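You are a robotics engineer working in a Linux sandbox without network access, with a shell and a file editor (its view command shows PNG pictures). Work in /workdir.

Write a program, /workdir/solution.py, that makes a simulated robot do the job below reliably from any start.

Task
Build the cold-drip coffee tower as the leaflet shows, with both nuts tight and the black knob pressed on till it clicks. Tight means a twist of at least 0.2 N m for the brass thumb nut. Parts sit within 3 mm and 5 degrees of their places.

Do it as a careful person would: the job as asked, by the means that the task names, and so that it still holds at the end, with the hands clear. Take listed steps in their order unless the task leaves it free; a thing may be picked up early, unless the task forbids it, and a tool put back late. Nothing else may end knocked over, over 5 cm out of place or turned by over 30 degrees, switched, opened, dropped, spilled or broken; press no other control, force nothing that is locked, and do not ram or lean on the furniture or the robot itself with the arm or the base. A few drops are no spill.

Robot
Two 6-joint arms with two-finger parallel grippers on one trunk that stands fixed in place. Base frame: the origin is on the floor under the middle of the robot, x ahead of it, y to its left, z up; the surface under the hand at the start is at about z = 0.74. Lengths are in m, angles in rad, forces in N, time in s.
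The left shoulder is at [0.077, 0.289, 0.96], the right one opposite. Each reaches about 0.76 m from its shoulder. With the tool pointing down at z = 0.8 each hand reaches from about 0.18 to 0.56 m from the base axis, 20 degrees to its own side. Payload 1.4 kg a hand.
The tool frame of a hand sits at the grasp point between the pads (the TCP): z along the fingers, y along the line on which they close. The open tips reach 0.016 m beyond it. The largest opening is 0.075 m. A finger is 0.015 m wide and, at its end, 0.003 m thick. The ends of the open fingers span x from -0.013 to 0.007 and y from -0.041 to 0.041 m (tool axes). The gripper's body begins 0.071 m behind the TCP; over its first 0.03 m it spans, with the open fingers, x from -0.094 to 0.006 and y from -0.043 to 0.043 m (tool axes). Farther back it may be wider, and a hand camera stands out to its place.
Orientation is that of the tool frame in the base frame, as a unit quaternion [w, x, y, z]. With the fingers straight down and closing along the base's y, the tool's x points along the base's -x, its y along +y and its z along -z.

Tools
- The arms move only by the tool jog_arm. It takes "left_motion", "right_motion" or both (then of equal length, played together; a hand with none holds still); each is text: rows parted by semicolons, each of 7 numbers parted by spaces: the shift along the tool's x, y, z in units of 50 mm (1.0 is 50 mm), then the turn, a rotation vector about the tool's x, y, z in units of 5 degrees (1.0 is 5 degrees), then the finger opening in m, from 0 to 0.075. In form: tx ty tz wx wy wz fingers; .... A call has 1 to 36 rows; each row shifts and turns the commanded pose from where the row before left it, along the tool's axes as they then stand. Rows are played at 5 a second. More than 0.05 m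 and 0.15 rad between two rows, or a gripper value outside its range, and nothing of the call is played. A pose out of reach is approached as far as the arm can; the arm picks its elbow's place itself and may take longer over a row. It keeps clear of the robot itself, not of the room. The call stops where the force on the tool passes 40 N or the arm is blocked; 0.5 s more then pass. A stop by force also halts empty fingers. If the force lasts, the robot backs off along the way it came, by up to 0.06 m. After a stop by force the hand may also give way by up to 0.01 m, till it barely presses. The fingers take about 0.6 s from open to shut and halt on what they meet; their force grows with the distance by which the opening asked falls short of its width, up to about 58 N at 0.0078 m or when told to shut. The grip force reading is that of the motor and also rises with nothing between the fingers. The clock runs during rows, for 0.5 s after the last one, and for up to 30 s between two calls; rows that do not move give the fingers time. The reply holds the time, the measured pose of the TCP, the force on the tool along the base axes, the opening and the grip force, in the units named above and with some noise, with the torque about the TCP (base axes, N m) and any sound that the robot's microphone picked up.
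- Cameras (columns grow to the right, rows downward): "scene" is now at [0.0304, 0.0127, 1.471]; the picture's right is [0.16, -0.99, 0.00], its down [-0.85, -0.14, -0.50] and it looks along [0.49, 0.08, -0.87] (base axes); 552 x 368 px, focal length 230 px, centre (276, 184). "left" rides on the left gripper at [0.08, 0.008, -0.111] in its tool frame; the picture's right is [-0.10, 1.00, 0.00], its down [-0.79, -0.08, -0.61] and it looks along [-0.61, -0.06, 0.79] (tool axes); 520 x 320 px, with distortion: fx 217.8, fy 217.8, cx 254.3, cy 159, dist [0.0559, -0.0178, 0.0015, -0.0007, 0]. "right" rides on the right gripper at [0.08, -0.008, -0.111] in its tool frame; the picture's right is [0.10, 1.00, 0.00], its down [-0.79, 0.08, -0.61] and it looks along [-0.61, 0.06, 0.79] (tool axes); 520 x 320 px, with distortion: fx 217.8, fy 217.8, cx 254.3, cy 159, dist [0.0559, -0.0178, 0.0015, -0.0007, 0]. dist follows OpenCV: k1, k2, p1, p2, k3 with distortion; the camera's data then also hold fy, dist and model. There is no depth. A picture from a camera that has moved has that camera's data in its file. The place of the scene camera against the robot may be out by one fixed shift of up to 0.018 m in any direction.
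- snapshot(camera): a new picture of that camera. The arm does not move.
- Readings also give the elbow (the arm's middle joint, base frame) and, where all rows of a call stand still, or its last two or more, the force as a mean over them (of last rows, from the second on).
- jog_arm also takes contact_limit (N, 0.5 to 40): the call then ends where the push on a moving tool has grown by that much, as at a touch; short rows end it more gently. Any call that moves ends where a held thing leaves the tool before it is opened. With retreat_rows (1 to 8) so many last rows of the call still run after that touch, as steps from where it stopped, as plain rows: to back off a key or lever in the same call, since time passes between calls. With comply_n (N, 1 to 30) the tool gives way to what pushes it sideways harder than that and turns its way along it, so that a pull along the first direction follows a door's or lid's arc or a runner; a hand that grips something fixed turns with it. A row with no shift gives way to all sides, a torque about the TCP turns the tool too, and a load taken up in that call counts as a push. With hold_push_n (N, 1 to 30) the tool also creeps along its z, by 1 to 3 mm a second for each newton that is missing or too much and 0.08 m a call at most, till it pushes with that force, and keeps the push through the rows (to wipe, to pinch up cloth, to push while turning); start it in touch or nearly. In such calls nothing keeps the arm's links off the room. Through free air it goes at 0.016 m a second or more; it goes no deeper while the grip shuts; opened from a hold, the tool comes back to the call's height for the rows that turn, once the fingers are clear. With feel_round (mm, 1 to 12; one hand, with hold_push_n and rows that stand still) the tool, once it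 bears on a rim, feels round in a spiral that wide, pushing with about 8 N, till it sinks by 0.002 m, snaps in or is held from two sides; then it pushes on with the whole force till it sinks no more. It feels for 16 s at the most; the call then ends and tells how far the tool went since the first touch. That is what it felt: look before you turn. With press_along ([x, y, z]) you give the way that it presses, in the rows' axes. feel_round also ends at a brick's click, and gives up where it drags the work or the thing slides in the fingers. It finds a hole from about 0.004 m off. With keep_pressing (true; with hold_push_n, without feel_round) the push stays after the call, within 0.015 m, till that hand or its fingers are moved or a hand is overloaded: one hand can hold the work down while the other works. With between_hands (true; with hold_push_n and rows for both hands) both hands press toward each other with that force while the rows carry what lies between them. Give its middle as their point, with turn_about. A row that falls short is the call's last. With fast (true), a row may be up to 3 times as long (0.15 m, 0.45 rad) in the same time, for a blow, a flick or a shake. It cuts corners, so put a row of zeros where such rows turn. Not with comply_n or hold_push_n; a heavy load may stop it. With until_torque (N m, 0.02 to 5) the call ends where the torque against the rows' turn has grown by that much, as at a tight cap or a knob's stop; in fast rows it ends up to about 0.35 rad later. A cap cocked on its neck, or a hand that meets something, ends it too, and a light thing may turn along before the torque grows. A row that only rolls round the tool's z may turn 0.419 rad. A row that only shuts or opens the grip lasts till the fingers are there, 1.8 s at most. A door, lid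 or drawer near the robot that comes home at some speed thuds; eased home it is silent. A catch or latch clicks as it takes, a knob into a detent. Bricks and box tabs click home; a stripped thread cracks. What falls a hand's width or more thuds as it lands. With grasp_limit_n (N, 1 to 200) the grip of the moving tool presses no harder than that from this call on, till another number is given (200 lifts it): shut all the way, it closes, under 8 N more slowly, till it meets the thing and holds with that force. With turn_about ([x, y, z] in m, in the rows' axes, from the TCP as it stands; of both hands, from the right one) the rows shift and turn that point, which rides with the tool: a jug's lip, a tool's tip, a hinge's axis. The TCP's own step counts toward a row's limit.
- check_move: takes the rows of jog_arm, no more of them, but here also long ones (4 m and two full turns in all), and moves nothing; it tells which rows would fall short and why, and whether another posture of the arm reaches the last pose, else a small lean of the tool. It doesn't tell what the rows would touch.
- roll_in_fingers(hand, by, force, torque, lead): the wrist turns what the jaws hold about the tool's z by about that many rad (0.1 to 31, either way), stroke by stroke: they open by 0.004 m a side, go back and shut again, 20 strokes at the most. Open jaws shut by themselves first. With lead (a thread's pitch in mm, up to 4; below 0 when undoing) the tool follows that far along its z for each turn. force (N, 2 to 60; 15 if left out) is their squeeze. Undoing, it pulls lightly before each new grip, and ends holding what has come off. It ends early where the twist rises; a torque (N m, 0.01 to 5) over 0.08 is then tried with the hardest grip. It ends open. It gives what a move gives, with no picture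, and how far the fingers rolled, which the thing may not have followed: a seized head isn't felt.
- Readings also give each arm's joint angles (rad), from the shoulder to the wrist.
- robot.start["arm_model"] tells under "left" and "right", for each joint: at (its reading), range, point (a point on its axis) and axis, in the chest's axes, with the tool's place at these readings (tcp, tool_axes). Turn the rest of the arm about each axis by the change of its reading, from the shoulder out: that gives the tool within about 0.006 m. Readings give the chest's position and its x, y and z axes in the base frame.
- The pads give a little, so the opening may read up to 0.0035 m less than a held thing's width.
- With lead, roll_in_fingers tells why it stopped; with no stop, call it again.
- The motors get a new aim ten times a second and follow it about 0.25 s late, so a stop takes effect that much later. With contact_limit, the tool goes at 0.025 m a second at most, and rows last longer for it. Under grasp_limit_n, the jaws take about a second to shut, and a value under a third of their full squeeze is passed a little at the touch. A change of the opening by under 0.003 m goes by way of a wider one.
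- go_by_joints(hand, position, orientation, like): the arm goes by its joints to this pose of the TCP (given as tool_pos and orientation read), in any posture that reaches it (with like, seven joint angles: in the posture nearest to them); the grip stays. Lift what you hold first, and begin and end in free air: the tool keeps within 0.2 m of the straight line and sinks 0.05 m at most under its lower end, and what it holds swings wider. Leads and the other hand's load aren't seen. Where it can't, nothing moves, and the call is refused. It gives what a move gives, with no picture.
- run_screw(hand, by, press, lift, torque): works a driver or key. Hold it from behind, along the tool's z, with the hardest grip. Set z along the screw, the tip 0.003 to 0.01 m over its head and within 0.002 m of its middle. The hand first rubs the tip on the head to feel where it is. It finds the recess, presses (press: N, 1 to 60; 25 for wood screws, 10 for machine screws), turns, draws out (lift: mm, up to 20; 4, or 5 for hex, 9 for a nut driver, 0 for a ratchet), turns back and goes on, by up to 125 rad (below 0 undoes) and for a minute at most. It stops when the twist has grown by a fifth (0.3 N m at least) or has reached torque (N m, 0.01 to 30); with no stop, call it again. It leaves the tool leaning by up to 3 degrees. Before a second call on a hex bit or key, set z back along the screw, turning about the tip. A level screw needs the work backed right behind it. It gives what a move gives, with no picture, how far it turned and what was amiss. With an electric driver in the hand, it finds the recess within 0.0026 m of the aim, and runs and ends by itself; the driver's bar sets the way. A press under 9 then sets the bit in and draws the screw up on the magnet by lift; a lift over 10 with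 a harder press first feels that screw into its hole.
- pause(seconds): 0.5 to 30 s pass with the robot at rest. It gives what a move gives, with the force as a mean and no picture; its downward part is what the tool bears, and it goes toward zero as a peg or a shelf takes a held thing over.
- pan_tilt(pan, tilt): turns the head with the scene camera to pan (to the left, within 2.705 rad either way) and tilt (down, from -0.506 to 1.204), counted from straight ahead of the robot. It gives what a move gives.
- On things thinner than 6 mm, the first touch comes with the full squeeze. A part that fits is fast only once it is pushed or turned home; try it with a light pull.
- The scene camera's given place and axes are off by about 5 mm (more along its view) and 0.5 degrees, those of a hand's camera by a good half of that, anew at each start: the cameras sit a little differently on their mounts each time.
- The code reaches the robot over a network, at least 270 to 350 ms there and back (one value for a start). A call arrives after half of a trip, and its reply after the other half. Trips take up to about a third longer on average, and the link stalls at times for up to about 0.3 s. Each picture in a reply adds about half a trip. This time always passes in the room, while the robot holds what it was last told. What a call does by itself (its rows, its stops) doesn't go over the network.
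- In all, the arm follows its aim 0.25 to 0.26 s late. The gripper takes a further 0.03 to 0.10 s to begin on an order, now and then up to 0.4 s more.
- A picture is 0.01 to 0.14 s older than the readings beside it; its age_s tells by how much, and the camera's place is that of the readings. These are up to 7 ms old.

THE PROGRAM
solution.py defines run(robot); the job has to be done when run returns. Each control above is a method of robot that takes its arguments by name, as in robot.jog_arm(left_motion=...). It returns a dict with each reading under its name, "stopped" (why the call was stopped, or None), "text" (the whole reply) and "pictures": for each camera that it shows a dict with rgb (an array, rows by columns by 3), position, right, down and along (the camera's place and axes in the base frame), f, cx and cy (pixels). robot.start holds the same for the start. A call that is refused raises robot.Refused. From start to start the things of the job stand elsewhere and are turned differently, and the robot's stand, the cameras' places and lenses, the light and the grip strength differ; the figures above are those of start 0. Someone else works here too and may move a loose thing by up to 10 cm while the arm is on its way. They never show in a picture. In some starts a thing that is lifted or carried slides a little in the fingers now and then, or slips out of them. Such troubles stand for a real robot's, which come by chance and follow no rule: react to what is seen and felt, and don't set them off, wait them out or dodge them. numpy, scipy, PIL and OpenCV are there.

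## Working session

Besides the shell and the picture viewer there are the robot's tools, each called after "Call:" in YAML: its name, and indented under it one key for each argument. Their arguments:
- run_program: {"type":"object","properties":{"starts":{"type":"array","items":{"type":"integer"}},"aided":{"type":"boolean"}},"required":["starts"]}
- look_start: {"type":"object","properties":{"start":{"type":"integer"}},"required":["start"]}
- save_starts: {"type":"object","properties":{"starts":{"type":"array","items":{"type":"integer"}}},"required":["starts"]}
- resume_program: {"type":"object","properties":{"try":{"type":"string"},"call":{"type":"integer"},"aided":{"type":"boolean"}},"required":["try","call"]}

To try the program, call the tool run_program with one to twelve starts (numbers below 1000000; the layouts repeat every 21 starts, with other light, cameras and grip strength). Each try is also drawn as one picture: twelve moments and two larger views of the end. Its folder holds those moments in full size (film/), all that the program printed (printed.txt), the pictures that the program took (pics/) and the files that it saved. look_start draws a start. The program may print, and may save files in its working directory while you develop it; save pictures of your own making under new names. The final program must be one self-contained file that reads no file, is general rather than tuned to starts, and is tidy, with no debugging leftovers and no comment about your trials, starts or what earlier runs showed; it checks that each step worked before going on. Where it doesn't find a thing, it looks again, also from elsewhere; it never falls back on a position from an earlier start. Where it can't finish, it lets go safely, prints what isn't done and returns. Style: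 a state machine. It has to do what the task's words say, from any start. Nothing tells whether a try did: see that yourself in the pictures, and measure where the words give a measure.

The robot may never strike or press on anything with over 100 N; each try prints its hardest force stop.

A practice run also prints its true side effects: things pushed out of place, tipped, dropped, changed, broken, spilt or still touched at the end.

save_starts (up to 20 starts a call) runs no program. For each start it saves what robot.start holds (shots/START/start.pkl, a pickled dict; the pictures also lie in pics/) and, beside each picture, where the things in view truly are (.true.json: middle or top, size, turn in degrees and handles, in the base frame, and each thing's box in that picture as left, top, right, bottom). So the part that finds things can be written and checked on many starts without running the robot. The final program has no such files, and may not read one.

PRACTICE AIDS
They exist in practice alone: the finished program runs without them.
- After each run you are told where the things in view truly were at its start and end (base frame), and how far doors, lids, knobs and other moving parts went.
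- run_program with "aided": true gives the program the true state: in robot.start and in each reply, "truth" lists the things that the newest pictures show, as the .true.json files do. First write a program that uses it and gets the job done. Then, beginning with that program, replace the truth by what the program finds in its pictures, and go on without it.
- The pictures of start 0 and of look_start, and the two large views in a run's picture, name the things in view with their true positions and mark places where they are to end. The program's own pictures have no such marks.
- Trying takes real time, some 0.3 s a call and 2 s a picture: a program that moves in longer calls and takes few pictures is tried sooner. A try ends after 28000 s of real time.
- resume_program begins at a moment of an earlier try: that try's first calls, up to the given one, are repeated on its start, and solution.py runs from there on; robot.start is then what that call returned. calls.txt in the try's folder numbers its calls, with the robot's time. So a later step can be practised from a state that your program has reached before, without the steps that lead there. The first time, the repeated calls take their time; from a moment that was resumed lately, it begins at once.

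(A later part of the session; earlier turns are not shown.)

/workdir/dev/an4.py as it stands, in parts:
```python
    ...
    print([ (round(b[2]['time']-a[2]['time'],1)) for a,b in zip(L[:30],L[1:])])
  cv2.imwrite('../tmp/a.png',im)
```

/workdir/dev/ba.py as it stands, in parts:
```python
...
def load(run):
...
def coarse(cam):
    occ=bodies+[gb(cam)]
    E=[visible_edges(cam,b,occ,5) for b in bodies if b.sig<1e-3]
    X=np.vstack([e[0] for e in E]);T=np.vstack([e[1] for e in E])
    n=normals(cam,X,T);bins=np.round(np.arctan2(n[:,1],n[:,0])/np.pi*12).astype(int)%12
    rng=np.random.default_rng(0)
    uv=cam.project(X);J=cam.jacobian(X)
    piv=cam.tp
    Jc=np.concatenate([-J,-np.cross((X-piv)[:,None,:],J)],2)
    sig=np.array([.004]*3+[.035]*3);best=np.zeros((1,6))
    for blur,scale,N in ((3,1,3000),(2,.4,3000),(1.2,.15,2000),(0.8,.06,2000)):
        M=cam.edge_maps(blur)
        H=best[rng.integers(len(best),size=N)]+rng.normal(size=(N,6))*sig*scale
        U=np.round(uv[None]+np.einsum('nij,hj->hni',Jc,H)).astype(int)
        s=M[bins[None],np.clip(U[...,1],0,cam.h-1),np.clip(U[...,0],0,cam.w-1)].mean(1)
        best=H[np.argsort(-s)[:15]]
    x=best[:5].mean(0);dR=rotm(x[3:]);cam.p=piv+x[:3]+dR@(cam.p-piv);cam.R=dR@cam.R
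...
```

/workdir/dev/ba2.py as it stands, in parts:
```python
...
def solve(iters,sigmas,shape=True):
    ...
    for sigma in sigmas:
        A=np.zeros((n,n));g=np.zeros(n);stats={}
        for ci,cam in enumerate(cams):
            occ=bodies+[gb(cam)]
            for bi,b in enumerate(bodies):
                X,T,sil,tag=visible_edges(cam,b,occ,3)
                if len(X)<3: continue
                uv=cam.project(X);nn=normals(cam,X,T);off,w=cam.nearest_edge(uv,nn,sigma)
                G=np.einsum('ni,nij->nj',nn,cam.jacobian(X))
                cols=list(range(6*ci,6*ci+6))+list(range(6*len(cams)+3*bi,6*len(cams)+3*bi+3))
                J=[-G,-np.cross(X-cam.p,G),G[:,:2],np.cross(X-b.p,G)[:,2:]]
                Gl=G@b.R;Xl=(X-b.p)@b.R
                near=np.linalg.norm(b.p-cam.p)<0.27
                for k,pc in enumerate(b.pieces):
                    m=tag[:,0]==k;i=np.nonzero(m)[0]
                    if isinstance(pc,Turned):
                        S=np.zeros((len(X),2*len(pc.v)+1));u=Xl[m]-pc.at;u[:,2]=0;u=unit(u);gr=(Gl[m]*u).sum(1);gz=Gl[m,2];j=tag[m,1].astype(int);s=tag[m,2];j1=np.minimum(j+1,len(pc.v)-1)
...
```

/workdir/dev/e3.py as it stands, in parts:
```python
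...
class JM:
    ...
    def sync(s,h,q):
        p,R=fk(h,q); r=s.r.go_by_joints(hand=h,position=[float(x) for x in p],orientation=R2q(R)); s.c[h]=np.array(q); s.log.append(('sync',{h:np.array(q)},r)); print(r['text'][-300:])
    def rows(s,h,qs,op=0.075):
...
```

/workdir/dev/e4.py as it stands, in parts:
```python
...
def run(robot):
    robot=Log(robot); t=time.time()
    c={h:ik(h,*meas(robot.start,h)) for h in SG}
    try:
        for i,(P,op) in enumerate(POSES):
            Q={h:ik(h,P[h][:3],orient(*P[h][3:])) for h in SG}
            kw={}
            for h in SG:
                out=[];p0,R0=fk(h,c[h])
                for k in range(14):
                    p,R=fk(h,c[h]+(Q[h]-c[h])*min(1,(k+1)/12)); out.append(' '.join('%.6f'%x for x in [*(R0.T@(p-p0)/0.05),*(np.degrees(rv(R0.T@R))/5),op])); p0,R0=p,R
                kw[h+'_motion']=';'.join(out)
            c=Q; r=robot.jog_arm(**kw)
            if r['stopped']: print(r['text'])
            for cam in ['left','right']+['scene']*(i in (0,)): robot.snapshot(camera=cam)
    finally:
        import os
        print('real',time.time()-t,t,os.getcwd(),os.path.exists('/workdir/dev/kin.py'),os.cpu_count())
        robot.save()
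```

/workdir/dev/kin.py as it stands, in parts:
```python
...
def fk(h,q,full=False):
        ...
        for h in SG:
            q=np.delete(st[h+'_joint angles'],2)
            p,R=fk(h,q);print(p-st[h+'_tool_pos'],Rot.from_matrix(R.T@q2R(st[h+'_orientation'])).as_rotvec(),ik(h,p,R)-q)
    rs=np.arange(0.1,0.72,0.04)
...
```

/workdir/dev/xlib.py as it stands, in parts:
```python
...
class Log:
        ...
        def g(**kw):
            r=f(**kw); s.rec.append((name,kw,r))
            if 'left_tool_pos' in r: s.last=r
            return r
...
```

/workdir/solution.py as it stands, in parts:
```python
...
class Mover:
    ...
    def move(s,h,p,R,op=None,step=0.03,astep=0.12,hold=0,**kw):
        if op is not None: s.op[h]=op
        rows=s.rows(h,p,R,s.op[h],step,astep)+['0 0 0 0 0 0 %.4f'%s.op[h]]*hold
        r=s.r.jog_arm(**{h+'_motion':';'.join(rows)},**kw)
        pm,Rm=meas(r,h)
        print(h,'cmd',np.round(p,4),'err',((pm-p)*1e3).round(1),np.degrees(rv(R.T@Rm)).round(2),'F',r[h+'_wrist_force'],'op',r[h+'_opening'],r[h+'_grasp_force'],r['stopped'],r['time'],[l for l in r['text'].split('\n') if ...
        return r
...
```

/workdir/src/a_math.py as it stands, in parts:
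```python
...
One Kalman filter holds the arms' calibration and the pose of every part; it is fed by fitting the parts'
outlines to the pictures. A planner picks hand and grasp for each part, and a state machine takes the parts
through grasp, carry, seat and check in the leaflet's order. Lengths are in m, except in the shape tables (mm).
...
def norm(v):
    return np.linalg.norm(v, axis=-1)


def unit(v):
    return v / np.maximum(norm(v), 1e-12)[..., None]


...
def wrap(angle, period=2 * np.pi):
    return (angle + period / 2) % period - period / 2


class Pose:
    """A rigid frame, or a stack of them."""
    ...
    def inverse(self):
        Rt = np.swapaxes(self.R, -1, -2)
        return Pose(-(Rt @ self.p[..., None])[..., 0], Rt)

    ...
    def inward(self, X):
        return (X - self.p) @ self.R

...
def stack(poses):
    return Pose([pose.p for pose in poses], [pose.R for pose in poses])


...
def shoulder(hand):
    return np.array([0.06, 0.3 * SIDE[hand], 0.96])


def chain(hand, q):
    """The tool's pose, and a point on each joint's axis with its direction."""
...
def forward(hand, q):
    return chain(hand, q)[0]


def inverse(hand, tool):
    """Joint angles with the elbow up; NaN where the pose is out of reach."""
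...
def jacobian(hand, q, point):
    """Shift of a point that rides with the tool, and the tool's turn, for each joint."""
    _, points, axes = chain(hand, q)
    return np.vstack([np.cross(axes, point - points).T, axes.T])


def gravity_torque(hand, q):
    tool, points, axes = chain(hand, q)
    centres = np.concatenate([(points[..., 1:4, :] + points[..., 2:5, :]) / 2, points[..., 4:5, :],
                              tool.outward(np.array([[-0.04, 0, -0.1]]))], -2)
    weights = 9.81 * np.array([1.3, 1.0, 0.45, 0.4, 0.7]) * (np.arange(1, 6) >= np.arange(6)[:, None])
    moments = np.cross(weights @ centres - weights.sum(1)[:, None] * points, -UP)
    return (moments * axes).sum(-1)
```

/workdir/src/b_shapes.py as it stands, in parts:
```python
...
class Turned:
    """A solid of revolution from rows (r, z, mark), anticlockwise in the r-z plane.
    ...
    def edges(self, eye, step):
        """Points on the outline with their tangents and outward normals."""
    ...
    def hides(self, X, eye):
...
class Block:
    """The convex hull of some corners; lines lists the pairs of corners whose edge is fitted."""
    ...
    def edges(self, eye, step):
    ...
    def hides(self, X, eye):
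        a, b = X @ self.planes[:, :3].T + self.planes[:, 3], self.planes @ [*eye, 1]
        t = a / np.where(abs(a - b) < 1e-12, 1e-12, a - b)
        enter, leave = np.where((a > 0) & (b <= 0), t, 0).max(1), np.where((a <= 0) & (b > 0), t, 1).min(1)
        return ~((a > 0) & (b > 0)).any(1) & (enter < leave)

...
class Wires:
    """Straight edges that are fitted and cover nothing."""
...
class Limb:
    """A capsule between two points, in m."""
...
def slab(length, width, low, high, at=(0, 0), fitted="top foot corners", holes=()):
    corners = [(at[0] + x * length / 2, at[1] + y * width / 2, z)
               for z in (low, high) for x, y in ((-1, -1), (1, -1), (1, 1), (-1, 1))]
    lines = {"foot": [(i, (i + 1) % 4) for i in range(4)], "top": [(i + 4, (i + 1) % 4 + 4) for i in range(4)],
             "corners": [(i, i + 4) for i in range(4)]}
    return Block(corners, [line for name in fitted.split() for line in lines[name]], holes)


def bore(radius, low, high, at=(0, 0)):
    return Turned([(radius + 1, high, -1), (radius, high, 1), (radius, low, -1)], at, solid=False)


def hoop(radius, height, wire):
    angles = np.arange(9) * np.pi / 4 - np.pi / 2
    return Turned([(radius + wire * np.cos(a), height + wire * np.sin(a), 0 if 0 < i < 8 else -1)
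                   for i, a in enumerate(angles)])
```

```bash
cd /workdir/src; cat > c_parts.py <<'E'


# ---------------------------------------------------------------- the parts and the robot's own body

ROD_X, ROD_TOP, BASE_TOP = 60, 234, 18
PEGS = [(-38, -24), (10, -24), (-38, 24), (10, 24)]
SOCKET, SOCKET_TOP, RACK_TOP = (50, 0), 30, 8

SHAPES = {
    "base": [slab(160, 92, 4, BASE_TOP, fitted="top corners"), slab(164, 96, 0, 4, fitted="foot"), hoop(33, 19.5, 1.6),
             *[Turned([(0, 18, -1), (3.8, 18, 0), (3.8, 231, 0), (2.5, ROD_TOP, 0), (0, ROD_TOP, -1)], (x, 0))
               for x in (-ROD_X, ROD_X)]],
    "cork": [Turned([(0, 0, -1), (30, 0, 0), (30, 9.5, 1), (0, 10, -1)])],
    "carafe": [Turned([(0, 0, -1), (29, 0.5, 1), (29, 57.5, 1), (26.5, 57.5, 0), (26.5, 4, -1), (0, 4, -1)])],
    "funnel": [Turned([(8, 0, -1), (24, 0, -1), (24, 6, -1), (28.7, 6, 1), (29, 14.5, 1), (25, 15, -1), (7.7, 3.3, 1),
                       (8, 0, -1)])],
    "pillar": [Turned([(4.6, 0, -1), (8.8, 0, 1), (8.8, 89.5, 1), (4.6, 89.8, 1), (4.6, 0, -1)])],
    "shelf": [slab(152, 58, 0, 9.8, holes=[(0, 19.2), (-ROD_X, 4.5), (ROD_X, 4.5)]), bore(19.2, 0, 9.8),
              bore(4.5, 0, 9.8, (-ROD_X, 0)), bore(4.5, 0, 9.8, (ROD_X, 0))],
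    "collar": [Turned([(16, 0, -1), (18.5, 0, -1), (18.5, 8, -1), (24.8, 8, 1), (24.8, 15.5, 1), (16.6, 15.8, 1),
                       (16, 0, -1)])],
    "amber": [Turned([(0, 0, -1), (12, 0, 1), (12, 16, -1), (26, 17, 1), (26, 65.5, 1), (23.7, 65.5, 0),
                      (23.7, 20, -1), (0, 20, -1)])],
    "filter": [Turned([(0, 0, -1), (21.4, 0, 0), (21.4, 5, 1), (3, 5, -1), (3, 31, -1), (5.5, 31, 0), (6, 42.5, 1),
                       (0, 43, -1)])],
    "dish": [Turned([(8, 0, -1), (21, 0, -1), (21, 5, -1), (25.7, 5, 1), (26, 13.5, 1), (22, 14, -1), (8.7, 2.7, 1),
                     (8, 0, -1)])],
    "flask": [Turned([(0, 0, -1), (12, 0, 1), (12, 16, -1), (29, 17, 1), (29, 77.5, 1), (26.8, 77.5, 0),
                      (26.8, 20, -1), (0, 20, -1)])],
    "lid": [Turned([(6, 0, -1), (24, 0, -1), (24, 6, -1), (29, 6, 0), (29, 11.8, 1), (6.2, 12.1, 1), (6, 0, -1)])],
    "nut": [Turned([(4, 0, -1), (13, 0, 0), (13, 12.3, 1), (3.9, 12.5, 1), (4, 0, -1)])],
    "knob": [Turned([(0, 0, -1), (8.4, 0, 1), (9.5, 6.3, 0), (11.7, 13.2, 0), (11.6, 22.8, 0), (8.6, 26.8, 0),
                     (4, 27.8, 0), (0, 28, -1)])],
    "needle": [Turned([(0, -15, -1), (2, -15, -1), (2, 0, -1), (5, 0, 0), (5, 4, 1), (2.5, 4, 0), (2.5, 60, 0),
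                       (5, 60, 0), (5, 72, 1), (2.8, 72, 0), (2.8, 82, 0), (1.5, 84, 0), (0, 84, -1)])],
    "rack": [slab(124, 80, 0, RACK_TOP),
             Turned([(0, RACK_TOP, -1), (8, RACK_TOP, 0), (8, SOCKET_TOP, 1), (0, SOCKET_TOP, -1)], SOCKET)],
    "leaflet": [Block([(x, y, z) for x in (-200, 200) for y, z in ((0, 0), (0, 2), (170, 245), (170, 0))],
                      [(1, 5), (1, 2), (5, 6), (2, 6)])],
}


def finger_section(z, far, near, thickness):
    return [(x, y, z) for x in (far, near) for y in (0, thickness)]


def mirrored(corners, side):
    return np.array(corners, float) * [1, side, 1]


FINGER_SECTIONS = [finger_section(15, -4, 8, 3), finger_section(0, -13, 8.5, 7.5),
                   finger_section(-52, -62, 10, 22.5), finger_section(-72, -90, 10, 25)]
SLIDER = [(x, y, z) for x in (-2, 10) for y in (-36, 25) for z in (-63, -78)]
FINGER_WIRES = {
    "plain": [],
    "slider": [],
}
PALM = Block([(x, y, z) for x in (-94, 7) for y in (-43, 43) for z in (-71, -101)])
MOTOR = Limb(np.array([-0.044, 0, -0.125]), np.array([-0.044, 0, -0.175]), 0.042)
PLATE = Block([(x, y, z) for x in (-100, 150) for y in (-380, 380) for z in (885, 915)])


def finger_pieces(side, slider):
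    blocks = [a + b for a, b in zip(FINGER_SECTIONS, FINGER_SECTIONS[1:])] + [SLIDER] * slider
    wires = mirrored(FINGER_WIRES["slider" if slider else "plain"], side)
    return [Block(mirrored(corners, side)) for corners in blocks] + [Wires(wires)]


def hand_pieces(hand):
    lens = np.array([0.08, 0.008 * SIDE[hand], -0.111])
    back = lens + [0.014, 0, -0.018]
    return [PALM, MOTOR, Limb(back - [0, 0.001, 0], back + [0, 0.001, 0], 0.03),
            Limb(back, np.array([0, 0, -0.14]), 0.012)]


def arm_limbs(points):
    """Capsules around the upper arm, the forearm and the wrist, from the points on the joints' axes."""
    return [(points[..., 1, :], points[..., 2, :], 0.05), (points[..., 2, :], points[..., 3, :], 0.055),
            (points[..., 3, :], points[..., 4, :], 0.045)]
E
cat > d_view.py <<'E'


# ---------------------------------------------------------------- pictures

EDGE_BINS = 8


class View:
    """One picture with its lens, its gradients, and the camera's pose as best known."""

    def __init__(self, camera, picture):
        self.camera, self.rgb = camera, picture["rgb"]
        self.focal, self.centre = picture["f"], np.array([picture["cx"], picture["cy"]]) - 0.5
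        self.dist = np.array(picture.get("dist", np.zeros(5)))
        axes = np.array([picture["right"], picture["down"], picture["along"]]).T
        self.given = self.pose = Pose(picture["position"], Rotation.from_matrix(axes).as_matrix())
        self.height, self.width = self.rgb.shape[:2]
        image = self.rgb.astype(np.float32) @ np.float32([[0.4, 0.6, 0.3], [0.6, -0.6, 0.3], [0.2, 0, -0.6]])
        image = cv2.GaussianBlur(image, (0, 0), 0.6)
        self.gx, self.gy = cv2.Scharr(image, -1, 1, 0, scale=1 / 32), cv2.Scharr(image, -1, 0, 1, scale=1 / 32)
        self.faint = 1.2 + 2 * np.percentile(norm(self.gx[::3, ::3]), 35)
        self.maps = {}
        self.occluders = []

    def project(self, X):
        Y = self.pose.inward(X)
        depth = np.maximum(Y[..., 2], 1e-3)
        x, y = Y[..., 0] / depth, Y[..., 1] / depth
        r2 = np.minimum(x * x + y * y, 3)
        k1, k2, p1, p2, _ = self.dist
        s = 1 + k1 * r2 + k2 * r2 * r2
        return np.stack([x * s + 2 * p1 * x * y + p2 * (r2 + 2 * x * x),
                         y * s + 2 * p2 * x * y + p1 * (r2 + 2 * y * y)], -1) * self.focal + self.centre

    def pixel_jacobian(self, X):
        Y = self.pose.inward(X)
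        J = np.zeros((len(X), 2, 3))
        J[:, 0, 0] = J[:, 1, 1] = self.focal / Y[:, 2]
        J[:, :, 2] = -self.focal * Y[:, :2] / Y[:, 2:] ** 2
        return J @ self.pose.R.T

    def shows(self, X, rim=3):
        uv = self.project(X)
        return ((uv > rim) & (uv < [self.width - 1 - rim, self.height - 1 - rim])).all(-1) & (
            self.pose.inward(X)[..., 2] > 0.025)

    def normals(self, X, tangent):
        along = unit(self.project(X + tangent * 1e-4) - self.project(X))
        return np.stack([-along[..., 1], along[..., 0]], -1)

    def pixels(self, uv):
        """Row and column of the nearest pixel inside the picture."""
        return (np.clip(uv[..., 1] + 0.5, 0, self.height - 1).astype(np.intp),
                np.clip(uv[..., 0] + 0.5, 0, self.width - 1).astype(np.intp))

    def nearest_edge(self, uv, normal, reach):
        """Offset along each normal to the likeliest edge within about reach pixels, and how clear that edge is."""
        steps = np.arange(-int(5 * reach) - 3, int(5 * reach) + 4) * 0.5
        line = uv[:, None] + steps[:, None] * normal[:, None]
        aside = np.c_[-normal[:, 1], normal[:, 0]][:, None]
        spots = np.vstack([line - aside, line, line + aside]).astype(np.float32)
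        gx, gy = (cv2.remap(g, spots, None, cv2.INTER_CUBIC, borderMode=cv2.BORDER_REPLICATE)
                  .reshape(3, len(uv), -1, 3).mean(0) for g in (self.gx, self.gy))
        nx, ny = normal[:, 0, None, None], normal[:, 1, None, None]
        across, along = norm(gx * nx + gy * ny), norm(gy * nx - gx * ny)
        middle = across[:, 2:-2]
        peak = (middle >= across[:, 1:-3]) & (middle > across[:, 3:-1]) & (along[:, 2:-2] < 0.5 * middle + 0.5)
        clear = middle ** 2 / (middle ** 2 + self.faint ** 2)
        score = peak * clear * middle ** 0.3 * np.exp(-0.5 * (steps[2:-2] / reach) ** 2)
        i, j = np.arange(len(uv)), score.argmax(1)
        a, b, c = across[i, j + 1], across[i, j + 2], across[i, j + 3]
        found = score[i, j] > 0
        offset = steps[j + 2] + 0.25 * (a - c) / np.minimum(a - 2 * b + c, -1e-6)
        return np.where(found, offset, 0), np.where(found, clear[i, j], 0)

    def edge_map(self, blur):
        """For each edge direction, about 1 on an edge and below 0 amid clutter."""
        if not self.maps:
            xx, yy, xy = (np.einsum("ijk,ijk->ij", a, b) for a, b in ((self.gx, self.gx), (self.gy, self.gy),
                                                                      (self.gx, self.gy)))
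            power = np.sqrt((xx - yy) ** 2 + 4 * xy ** 2)
            angle, size = np.arctan2(2 * xy, xx - yy) / 2, np.sqrt(power)
            dx, dy = (np.int16(16 * size * f(angle)) for f in (np.cos, np.sin))
            rows, columns = np.nonzero(cv2.Canny(dx, dy, 8 * self.faint, 8 * self.faint, L2gradient=True))
            clear = power[rows, columns] / (power[rows, columns] + 2 * self.faint ** 2)
            off = wrap(angle[rows, columns] - np.arange(EDGE_BINS)[:, None] * np.pi / EDGE_BINS, np.pi)
            self.maps[0] = np.zeros((EDGE_BINS, self.height, self.width), np.float32)
            self.maps[0][:, rows, columns] = clear * np.exp(-0.5 * (off / 0.3) ** 2)
        if blur not in self.maps:
            near = [np.minimum(cv2.GaussianBlur(layer, (0, 0), blur) * 2.5 * blur, 1) for layer in self.maps[0]]
            self.maps[blur] = np.array([layer - cv2.blur(layer, (int(6 * blur) + 9,) * 2) for layer in near])
        return self.maps[blur]

    def edge_support(self, uv, normal, blur):
        bins = np.round(np.arctan2(normal[..., 1], normal[..., 0]) / np.pi * EDGE_BINS).astype(int) % EDGE_BINS
        return self.edge_map(blur)[(bins, *self.pixels(uv))]

    def hidden(self, X, skip=()):
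        """Which points lie behind the occluders, a list of (owner, piece, pose)."""
        eye = self.pose.p
        out = np.zeros(len(X), bool)
        sight, far = unit(X - eye), norm(X - eye)
        for owner, piece, pose in self.occluders:
            if owner in skip:
                continue
            centre = pose.p + pose.R @ piece.centre - eye
            ahead = sight @ centre
            near = ~out & (centre @ centre - ahead ** 2 < piece.bound ** 2) & (abs(ahead - far / 2) < far / 2 + piece.bound)
            if near.any():
                out[near] = piece.hides(pose.inward(X[near]), pose.inward(eye))
        return out

    def outline(self, pieces, pose, spacing=3.0):
        """The pieces' outline in their own frame, with points about spacing pixels apart."""
        eye = pose.inward(self.pose.p)
        step = spacing * max(norm(eye), 0.08) / self.focal
        return tuple(np.concatenate(column) for column in zip(*(piece.edges(eye, step) for piece in pieces)))
E
cat > e_world.py <<'E'


# ---------------------------------------------------------------- the estimate of robot and parts

ORIGIN = np.array([0.4, 0.1, 0.85])
Q_MIDDLE = np.array([0.3, 0.2, 1.9, 0.7, 1.57, 0.0])
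LOCAL_ERROR = 1.0e-3
ARM_SPREAD = np.concatenate([
    [0.035] * 6,                                # zero of each joint
    [0.005] * 6,                                # sag for each N m of load
    [0.006] * 6,                                # scale of each joint
    [0.002, 0.001, 0.001, 0.001, 0.002, 0.002],  # play
    [LOCAL_ERROR] * 6,                          # what is left, alike in nearby postures
    [0.004] * 3, [0.008, 0.008, 0.001],         # the arm's foot
    [0.0025] * 3, [0.004] * 3])                 # the camera's mount
ARM_SIZE = len(ARM_SPREAD)
LOCAL, FOOT, MOUNT = slice(24, 30), slice(30, 36), slice(36, 42)
SCENE_SPREAD = [0.012] * 3 + [0.008] * 3
BODY_SLOTS = 24


def spread(flat, height, tilt, yaw):
    return np.array([flat, flat, height, tilt, tilt, yaw])


def twist_map(R, point):
    """Turns a shift and a turn about point, both along the axes R, into a twist about ORIGIN."""
    return np.block([[R, np.cross(point - ORIGIN, R.T).T], [np.zeros((3, 3)), R]])


class Body:
    """A part with its pose in the frame of its parent: the room (None), another body or a hand."""

    def __init__(self, kind, pieces, slot=None, parent=None, pose=Pose()):
        self.kind, self.pieces, self.slot, self.parent, self.pose = kind, pieces, slot, parent, pose
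        self.known, self.built, self.misses = slot is None, False, 0
        self.fit = None


class Joints:
    """One arm's newest readings."""

    def __init__(self, hand):
        self.q, self.play, self.opening, self.mount = None, np.zeros(6), 0.075, None
        self.fingers = [Body("finger", finger_pieces(side, side == SIDE[hand]), parent=hand) for side in (1, -1)]
        self.palm = Body("palm", hand_pieces(hand), parent=hand)

    def set_opening(self, opening):
        self.opening = opening
        for side, finger in zip((1, -1), self.fingers):
            finger.pose = Pose((0, side * opening / 2, 0))


class Sighting:
    """The visible outline of one body in one view."""

    def __init__(self, world, view, body):
        self.body, self.view = body, view
        pose = world.pose(body)
        X, tangent, normal = view.outline(body.pieces, pose)
        placed = pose.outward(X + 3e-4 * normal)
        keep = view.shows(placed)
        keep[keep] = ~view.hidden(placed[keep], world.seen_through(body, view))
        self.X, self.tangent = X[keep], tangent[keep]
        self.share = keep.mean() if len(keep) else 0
        self.fit = 0.0

    def place(self, world):
        pose = world.pose(self.body)
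        X = pose.outward(self.X)
        self.uv, self.normal = self.view.project(X), self.view.normals(X, self.tangent @ pose.R.T)
        J = self.view.pixel_jacobian(X)
        self.motion = np.concatenate([J, np.cross((X - ORIGIN)[:, None], J)], 2)
        self.relative = world.twist(self.body) - world.camera_twist(self.view)

    def measure(self, reach):
        """Information on the twist between body and camera, less what a slightly wrong shape could explain."""
        offset, clear = self.view.nearest_edge(self.uv, self.normal, reach)
        self.fit = float(np.mean(np.minimum(1.5 * clear, 1) * np.exp(-0.5 * (offset / 0.8) ** 2)))
        weight = clear / (1 + (offset / (0.6 * reach)) ** 2) ** 2 / 0.5 ** 2
        rows = np.einsum("ni,nij->nj", self.normal, self.motion)
        outward = np.sign(((self.uv - self.uv.mean(0)) * self.normal).sum(1))
        rows = np.c_[rows, 0.12 * self.normal, 0.2 * outward, 0.12 * MM * rows[:, :3]]
        A, b = rows.T @ (rows * weight[:, None]), rows.T @ (weight * offset)
        gain = A[:6, 6:] @ np.linalg.inv(A[6:, 6:] + np.eye(6))
        return A[:6, :6] - gain @ A[6:, :6], b[:6] - gain @ b[6:]


class World:
    """An iterated Kalman filter over both arms' errors, the cameras' mounts and the poses of the parts."""

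    def __init__(self, start):
        self.rng = np.random.default_rng(0)
        self.offset = {"left": 0, "right": ARM_SIZE, "scene": 2 * ARM_SIZE}
        self.x = np.zeros(2 * ARM_SIZE + 6)
        self.P = np.diag(np.r_[ARM_SPREAD, ARM_SPREAD, SCENE_SPREAD, np.full(6 * BODY_SLOTS, 1e-6)] ** 2)
        self.bodies = []
        self.arms = {hand: Joints(hand) for hand in SIDE}
        self.read(start)
        for hand, arm in self.arms.items():
            arm.mount = forward(hand, arm.q).inverse() @ View(hand, start["pictures"][hand]).given

    # -- readings

    def read(self, reply):
        for hand, arm in self.arms.items():
            q = np.delete(reply[hand + "_joint angles"], 2)
            tool = forward(hand, q)
            J = jacobian(hand, q, tool.p)[:3]
            miss = np.array(reply[hand + "_tool_pos"]) - tool.p
            self.move_joints(hand, q + J.T @ np.linalg.solve(J @ J.T + 0.01 * np.eye(3), miss))
            arm.set_opening(reply[hand + "_opening"])

    def move_joints(self, hand, q):
        arm = self.arms[hand]
        step = 0 * q if arm.q is None else q - arm.q
        arm.q, arm.play = q, np.clip(arm.play + step / 0.003, -1, 1)
        way = norm(step)
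        self.fade(hand, np.exp(-way / 0.4 - min(way, 0.01) * 5))

    def fade(self, hand, keep):
        """Lets the arm's local error forget its past."""
        i = np.arange(ARM_SIZE)[LOCAL] + self.offset[hand]
        self.x[i] *= keep
        self.P[i] *= keep
        self.P[:, i] *= keep
        self.P[i, i] += (1 - keep ** 2) * LOCAL_ERROR ** 2

    # -- poses

    def errors(self, hand):
        return self.x[self.offset[hand]:self.offset[hand] + ARM_SIZE]

    def joint_terms(self, hand, q):
        return np.stack([1 + 0 * q, gravity_torque(hand, q), q - Q_MIDDLE, self.arms[hand].play + 0 * q, 1 + 0 * q], -2)

    def joint_error(self, hand, q):
        return (self.joint_terms(hand, q) * self.errors(hand)[:30].reshape(5, 6)).sum(-2)

    def foot(self, hand):
        shift, R = self.errors(hand)[FOOT][:3], rot(self.errors(hand)[FOOT][3:])
        return Pose(shoulder(hand) + shift - R @ shoulder(hand), R)

    def tool(self, hand, q=None):
        """Where the tool truly is at these readings."""
        q = self.arms[hand].q if q is None else q
        return self.foot(hand) @ forward(hand, q + self.joint_error(hand, q))

    def readings_for(self, hand, tool):
        """The joint readings at which the tool is truly at this pose."""
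        true = inverse(hand, self.foot(hand).inverse() @ tool)
        return true - self.joint_error(hand, true - self.errors(hand)[:6])

    def pose(self, frame):
        if frame is None:
            return Pose()
        return self.tool(frame) if isinstance(frame, str) else self.pose(frame.parent) @ frame.pose

    def twist(self, frame):
        """How the frame moves with each entry of the state."""
        if frame is None:
            return np.zeros((6, len(self.P)))
        if isinstance(frame, str):
            T, q, at = self.twist(None), self.arms[frame].q, self.offset[frame]
            T[:, at:at + 30] = np.hstack([jacobian(frame, q + self.joint_error(frame, q), ORIGIN) * term
                                          for term in self.joint_terms(frame, q)])
            T[:, at + 30:at + 36] = twist_map(np.eye(3), shoulder(frame))
            return T
        T = self.twist(frame.parent)
        if frame.slot is not None:
            T[:, frame.slot:frame.slot + 6] = twist_map(self.pose(frame.parent).R, self.pose(frame).p)
        return T

    def camera_pose(self, camera, given=None):
        if camera == "scene":
            return Pose(given.p + self.x[-6:-3], rot(self.x[-3:]) @ given.R)
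        return self.tool(camera) @ self.mount(camera)

    def mount(self, hand):
        error, nominal = self.errors(hand)[MOUNT], self.arms[hand].mount
        return Pose(nominal.p + error[:3], rot(error[3:]) @ nominal.R)

    def camera_twist(self, view):
        scene = view.camera == "scene"
        T, at = self.twist(None if scene else view.camera), self.offset[view.camera] + (0 if scene else MOUNT.start)
        T[:, at:at + 6] = twist_map(np.eye(3) if scene else self.tool(view.camera).R, view.pose.p)
        return T

    def doubt(self, body, other, point):
        """Standard deviations along the room's axes of a point on one frame against another frame."""
        rows = np.c_[np.eye(3), np.cross(np.eye(3), point - ORIGIN).T] @ (self.twist(body) - self.twist(other))
        return np.sqrt(np.diag(rows @ self.P @ rows.T))

    # -- parts

    def add(self, kind):
        self.bodies.append(Body(kind, SHAPES[kind], len(self.x) + 6 * len(self.bodies)))
        return self.bodies[-1]

    def put(self, body, parent, pose, sigma):
        """Forgets where the body was and starts it anew."""
        body.parent, body.pose, body.known, body.misses = parent, pose, True, 0
        i = slice(body.slot, body.slot + 6)
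        self.P[i] = self.P[:, i] = 0
        self.P[i, i] = np.diag(np.square(sigma))

    def of_kind(self, kind):
        return [body for body in self.bodies if body.kind == kind]

    def present(self):
        return [body for body in self.bodies
                if body.known and (not isinstance(body.parent, Body) or body.parent.known)]

    def seen_through(self, body, view):
        """The bodies that do not cover this one."""
        if body.kind == "finger":
            return [*self.arms[view.camera].fingers, self.arms[view.camera].palm]
        return [other for other in self.bodies if (body.kind, other.kind) in (("filter", "amber"), ("needle", "flask"))]

    def robot_pieces(self, hand):
        arm = self.arms[hand]
        points = self.foot(hand).outward(chain(hand, arm.q + self.joint_error(hand, arm.q))[1])
        out = [(hand, Limb(*limb), Pose()) for limb in arm_limbs(points)]
        return out + self.pieces(arm.fingers + [arm.palm])

    def pieces(self, bodies):
        poses = [self.pose(body) for body in bodies]
        return [(body, piece, pose) for body, pose in zip(bodies, poses) for piece in body.pieces if piece.solid]

    def stage(self, view):
        """Gives the view its camera's pose and all that can cover something in it."""
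        view.pose = self.camera_pose(view.camera, view.given)
        view.occluders = [(None, PLATE, Pose())] + self.pieces(self.present())
        for hand in SIDE:
            pieces = self.robot_pieces(hand)
            view.occluders += pieces[3:-3] if hand == view.camera else pieces

    # -- fitting a picture

    def nudge(self, step, view):
        self.x += step[:len(self.x)]
        for body in self.bodies:
            own = step[body.slot:body.slot + 6]
            body.pose = Pose(body.pose.p + own[:3], rot(own[3:]) @ body.pose.R)
        view.pose = self.camera_pose(view.camera, view.given)

    def sightings(self, view):
        self.stage(view)
        bodies = self.present() + (self.arms[view.camera].fingers if view.camera in SIDE else [])
        found = [Sighting(self, view, body) for body in bodies if self.in_front(view, body)]
        return [sighting for sighting in found if len(sighting.X) >= 10]

    def in_front(self, view, body):
        x, y, z = view.pose.inward(self.pose(body).p)
        room = 0.25 if body.kind in ("base", "leaflet") else 0.12
        return z > -room / 2 and abs(x) < 1.3 * z + 1.5 * room and abs(y) < 0.9 * z + 1.5 * room

    def search(self, view, sightings, root):
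        """Tries many states along the directions that blur these outlines most.

        root is a square root of the covariance. Returns the best step, and root without those directions.
        """
        for sighting in sightings:
            sighting.place(self)
        count = sum(len(sighting.X) for sighting in sightings)
        every = count // 350 + 1
        motion = np.vstack([s.motion[::every].reshape(-1, 6) @ (s.relative @ root) for s in sightings])
        _, size, ways = np.linalg.svd(motion, full_matrices=False)
        size = size / np.sqrt(len(motion) / 2)
        if size[0] < 0.9:
            return np.zeros(len(root)), root
        ways = ways[:min(7, (size > 0.5).sum())]
        size, motion = size[:len(ways)], (motion @ ways.T).astype(np.float32)
        uv, normal = (np.vstack([getattr(s, name)[::every] for s in sightings]) for name in ("uv", "normal"))
        best, width = np.zeros((1, len(ways))), np.ones(len(ways))
        for blur in (4.0, 2.0, 2.0, 1.0, 1.0)[0 if size[0] > 6 else 1 if size[0] > 2 else 3:]:
            tries = best[self.rng.integers(len(best), size=900)] + self.rng.normal(size=(900, len(ways))) * width
            tries = np.vstack([best, tries])
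            moved = uv.astype(np.float32) + (tries.astype(np.float32) @ motion.T).reshape(len(tries), -1, 2)
            score = 60 * view.edge_support(moved, normal, blur).mean(1) - 0.5 * (tries ** 2).sum(1)
            best, width = tries[np.argsort(-score)[:12]], np.minimum(0.6 * width, 0.9 * blur / size)
        return root @ ways.T @ best[0], root - root @ ways.T @ ways

    def see(self, view):
        """Corrects the state by one picture, and notes on each body in sight how well its outline fits."""
        if view.camera in SIDE:
            q = inverse(view.camera, view.given @ self.arms[view.camera].mount.inverse())
            self.move_joints(view.camera, q)
        total, root = np.zeros(len(self.P)), np.linalg.cholesky(self.P + 1e-13 * np.eye(len(self.P)))
        sightings = self.sightings(view)
        groups = [[s for s in sightings if s.body.kind == "finger"],
                  [s for s in sightings if s.body.kind != "finger" and s.body.parent not in SIDE]]
        for group in groups + [[s] for s in sorted(sightings, key=lambda s: -len(s.X)) if len(s.X) >= 20]:
            if group:
                step, root = self.search(view, group, root)
                self.nudge(step, view)
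                total += step
        if total.any():
            sightings = self.sightings(view)
        used = sightings
        for reach, least in ((1.6, 0), (1.2, 0), (1.0, 0.3), (1.0, 0.4)):
            A, b = np.zeros_like(self.P), np.zeros(len(self.P))
            for sighting in sightings:
                sighting.place(self)
                information, pull = sighting.measure(reach)
                if sighting.fit >= least:
                    A += sighting.relative.T @ information @ sighting.relative
                    b += sighting.relative.T @ pull
            posterior = np.linalg.solve(np.eye(len(A)) + self.P @ A, self.P)
            step = posterior @ (b + A @ total) - total
            self.nudge(step, view)
            total += step
        self.P = (posterior + posterior.T) / 2
        self.stage(view)
        return {sighting.body: sighting for sighting in sightings}
E
cd ../dev; cat > build.py <<'E'
import glob,sys
def source(upto='z'):
    return ''.join(open(f).read() for f in sorted(glob.glob('/workdir/src/[a-z]_*.py')) if f.split('/')[-1][0]<=upto)
def lib(upto='z'):
    open('/workdir/dev/S.py','w').write(source(upto))
if __name__=='__main__':
    lib()
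    if len(sys.argv)>1:
        open('/workdir/solution.py','w').write(source()+''.join(open(f).read() for f in sys.argv[1:] if f!='-'))
E
python3 build.py; python3 - <<'E'
from S import *
import pickle
np.set_printoptions(precision=1,suppress=True)
rec=pickle.load(open('/workdir/runs/005_start0/rec.pkl','rb'))
st=rec[0][2]
import kin
q=np.delete(st['right_joint angles'],2)
print(forward('right',q).p-kin.fk('right',q)[0],inverse('right',forward('right',q))-q,gravity_torque('right',q))
v=View('right',st['pictures']['right']); m=forward('right',q).inverse()@v.given
def back(X,Y,axis,val):
    K=np.array([[v.focal,0,v.centre[0]],[0,v.focal,v.centre[1]],[0,0,1]])
    x=cv2.undistortPoints(np.array([[[519-(80+X/4-.375),319-(40+Y/4-.375)]]],float),K,v.dist)[0,0];d=m.R@[*x,1]
    return (m.p+d*(val*MM-m.p[axis])/d[axis])/MM
for X,Y in [(512,75),(520,400),(516,535),(500,575)]: print('in+',back(X,Y,1,37.4))
for X,Y in [(88,158),(490,572),(205,0),(280,175)]: print('out+',back(X,Y,0,9))
for X,Y in [(1005,200),(955,480),(952,590),(960,616)]: print('in-',back(X,Y,1,-37.4))
for X,Y in [(970,616),(1320,320),(1442,143),(1355,0),(780,180),(1000,196),(740,65),(738,150),(515,60),(735,68)]: print('out-',back(X,Y,0,9))
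E
```

```text
[0. 0. 0.] [ 0. -0.  0.  0.  0.  0.] [ 0.      7.0555  5.0373 -0.0259  0.0198 -0.0003]
in+ [-42.3397  37.4    -46.3502]
in+ [-14.5131  37.4     -7.4682]
in+ [ 1.0995 37.4     8.6616]
in+ [ 9.8064 37.4     7.2194]
out+ [  9.      61.3394 -63.1216]
out+ [ 9.     39.4038  7.92  ]
out+ [  9.      42.1303 -78.4468]
out+ [  9.      42.9345 -62.8255]
in- [-43.769  -37.4    -29.6123]
in- [-22.9586 -37.4     15.1373]
in- [ -4.1196 -37.4     22.8894]
in- [  3.8786 -37.4     17.9471]
out- [  9.     -36.8908   8.8485]
out- [  9.     -57.2583 -53.2765]
out- [  9.     -57.0456 -71.6276]
out- [  9.     -44.9515 -82.0528]
out- [  9.      -4.6878 -65.75  ]
out- [  9.     -24.3305 -65.267 ]
out- [  9.      -1.0778 -75.8874]
out- [  9.      -0.8852 -68.4548]
out- [  9.      17.6013 -75.2737]
out- [  9.      -0.6689 -75.6259]
```

```bash
cd /workdir/dev; cat > data.py <<'E'
import pickle,glob
def survey(s): return pickle.load(open(glob.glob(f'/workdir/runs/00[78]_start{s+21}/rec.pkl')[0],'rb'))
def run(n,s='*'): return pickle.load(open(glob.glob(f'/workdir/runs/{n:03d}_start{s}/rec.pkl')[0],'rb'))
NAMES={'tower base':'base','cork mat':'cork','glass carafe':'carafe','white funnel lid':'funnel','wooden pillar':'pillar','tower shelf':'shelf','black collar':'collar','amber grounds cylinder':'amber','ceramic filter disc':'filter','steel drip dish':'dish','blue water flask':'flask'}
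def truth(s): return [(NAMES[t['name']],t['centre'][0],t['centre'][1],t['yaw']) for t in survey(s)[0][2]['truth']]
E
cat > fing.py <<'E'
from S import *
import data,pickle
np.set_printoptions(precision=1,suppress=True,linewidth=200)
# name, end a, end b, kind (0 inner, 1 outer, 2 fixed on the palm)
W={'plain':[((-45,0,-36),(-18,0,0),0),((-14,0,4),(-6,0,12),0),((9,22,-61),(9,11,-26),1),((9,10,-22),(9,1.5,5),1),((9,21,-65),(9,7,-76),1)],
   'slider':[((-42,0,-30),(-18,0,0),0),((-14,0,4),(-6,0,12),0),((9,21,-51),(9,11,-22),1),((9,10,-19),(9,2.5,5),1),((9,22,-56),(9,22,-70),1),((9,21,-73),(9,12,-80),1),((9,-29,-65.6),(9,-13,-65.4),1),((9,-34.5,-75),(9,-34.5,-69),1)]}
ends={k:np.array([w[:2] for w in v],float) for k,v in W.items()};e0={k:v.copy() for k,v in ends.items()}
cams=[]
for s in range(20):
    rec=data.survey(s);w=World(rec[0][2]);V={h:[] for h in SIDE};last=None
    for n,kw,r in rec[1:]:
        if n!='snapshot': last=r
        elif kw['camera'] in SIDE:
            h=kw['camera'];v=View(h,r['pictures'][h]);v.op=last[h+'_opening'];v.gx=v.gx[100:].copy();v.gy=v.gy[100:].copy();v.centre=v.centre-[0,100];v.rgb=v.rgb[100:].copy();v.height-=100;V[h].append(v)
    for h in SIDE: cams.append(dict(h=h,m=w.arms[h].mount,x=np.zeros(6),V=V[h][:3]))
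def pts(c,v):
    out=[];o=0
    for k,side in (('plain',-SIDE[c['h']]),('slider',SIDE[c['h']])):
        for i,(a,b) in enumerate(ends[k]):
            if v.op>0.03 or (W[k][i][2]==1 and (k,i) not in (('slider',6),('slider',7))):
              if v.op>0.06 or (k,i) not in (('slider',7),('slider',6),('slider',5),('plain',4)):
                n=max(2,int(norm(b-a)/2.5));t=(np.arange(n)+.5)/n
                X=(a+t[:,None]*(b-a))*MM+[0,v.op/2,0]
                out.append((X*[1,side,1],0*X+unit(b-a)*[1,side,1],t,np.full(n,o+6*i),np.full(n,side)))
        o+=6*len(ends[k])
    return [np.concatenate(z) for z in zip(*out)]
def setpose(c,v): v.pose=Pose(c['m'].p+c['x'][:3],rot(c['x'][3:])@c['m'].R)
rng=np.random.default_rng(0)
for c in cams:
    T=rng.normal(size=(3000,3))*.003;sc=0
    for v in c['V']:
        setpose(c,v);X,t,*_=pts(c,v);uv=v.project(X);n=v.normals(X,t);J=v.pixel_jacobian(X)
        sc=sc+v.edge_support(uv-np.einsum('nij,hj->hni',J,T),n,1.5).mean(1);v.maps={}
    c['x'][:3]=T[np.argsort(-sc)[:10]].mean(0)
nw=6*sum(len(e) for e in ends.values());N=nw+6*len(cams)
for reach in (3,3,2,2,1.5,1.5,1,1,1,1):
    A=np.zeros((N,N));g=np.zeros(N);res=[]
    for ci,c in enumerate(cams):
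        for v in c['V']:
            setpose(c,v);X,t,s,o,side=pts(c,v);uv=v.project(X);n=v.normals(X,t);off,cl=v.nearest_edge(uv,n,reach)
            G=np.einsum('ni,nij->nj',n,v.pixel_jacobian(X));J=np.zeros((len(X),nw+6));Gm=G*np.c_[0*side+1,side,0*side+1]*MM
            for a in range(3): J[np.arange(len(X)),o+a]=Gm[:,a]*(1-s);J[np.arange(len(X)),o+3+a]=Gm[:,a]*s
            J[:,nw:nw+3]=-G;J[:,nw+3:]=-np.cross(X-v.pose.p,G)
            wt=cl/(1+(off/(.6*reach))**2)**2/.5**2;idx=np.r_[:nw,nw+6*ci:nw+6*ci+6]
            A[np.ix_(idx,idx)]+=J.T@(J*wt[:,None]);g[idx]+=J.T@(wt*off);res.append(np.c_[o//6,off,cl])
    sd=np.r_[np.concatenate([[6,.02 if w[2]==0 else 3,4]*2 if w[2]==0 else [3,3,3]*2 for k in W for w in W[k]]),np.tile([.002]*3+[.003]*3,len(cams))]
    x0=np.r_[np.concatenate([(e0[k]-ends[k]).ravel() for k in W]),np.concatenate([-c['x'] for c in cams])]
    x=np.linalg.solve(A+np.diag(sd**-2.),g+x0/sd**2);o=0
    for k in W: ends[k]+=x[o:o+ends[k].size].reshape(-1,2,3);o+=ends[k].size
    for ci,c in enumerate(cams): c['x']+=x[nw+6*ci:nw+6*ci+6]
    res=np.vstack(res);print(reach,[round(float(np.median(abs(res[(res[:,0]==i)&(res[:,2]>.3),1]))),2) for i in range(nw//6)])
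for k in W: print(k,[tuple(map(float,e.round(1).ravel())) for e in ends[k]])
X=np.array([c['x'] for c in cams])*1e3;print('mean',X[::2].mean(0),X[1::2].mean(0),'sd',X.std(0))
ims=[]
for c in cams[:2]:
  for v in c['V']:
    setpose(c,v);im=cv2.resize(v.rgb[:,:,::-1],None,fx=2,fy=2,interpolation=cv2.INTER_CUBIC);im=(255*(im/255.)**.7).astype(np.uint8)
    for p in v.project(pts(c,v)[0]): cv2.circle(im,(int(2*p[0]+1),int(2*p[1]+1)),1,(0,0,255),-1)
    ims.append(im[::-1,::-1][:,100:940])
cv2.imwrite('../tmp/a.png',np.hstack([np.vstack(ims[:3]),np.vstack(ims[3:])]))
E
python3 fing.py
```

```text
Traceback (most recent call last):
  File "/workdir/dev/fing.py", line 10, in <module>
    rec=data.survey(s);w=World(rec[0][2]);V={h:[] for h in SIDE};last=None
                         ~~~~~^^^^^^^^^^^
  File "/workdir/dev/S.py", line 671, in __init__
    self.arms = {hand: Joints(hand) for hand in SIDE}
                       ~~~~~~^^^^^^
  File "/workdir/dev/S.py", line 618, in __init__
    self.fingers = [Body("finger", finger_pieces(side, side == SIDE[hand]), parent=hand) for side in (1, -1)]
                                   ~~~~~~~~~~~~~^^^^^^^^^^^^^^^^^^^^^^^^^^
  File "/workdir/dev/S.py", line 442, in finger_pieces
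    wires = mirrored(FINGER_WIRES["slider" if slider else "plain"], side)
  File "/workdir/dev/S.py", line 425, in mirrored
    return np.array(corners, float) * [1, side, 1]
           ~~~~~~~~~~~~~~~~~~~~~~~~~^~~~~~~~~~~~~~
ValueError: operands could not be broadcast together with shapes (0,) (3,) 
```

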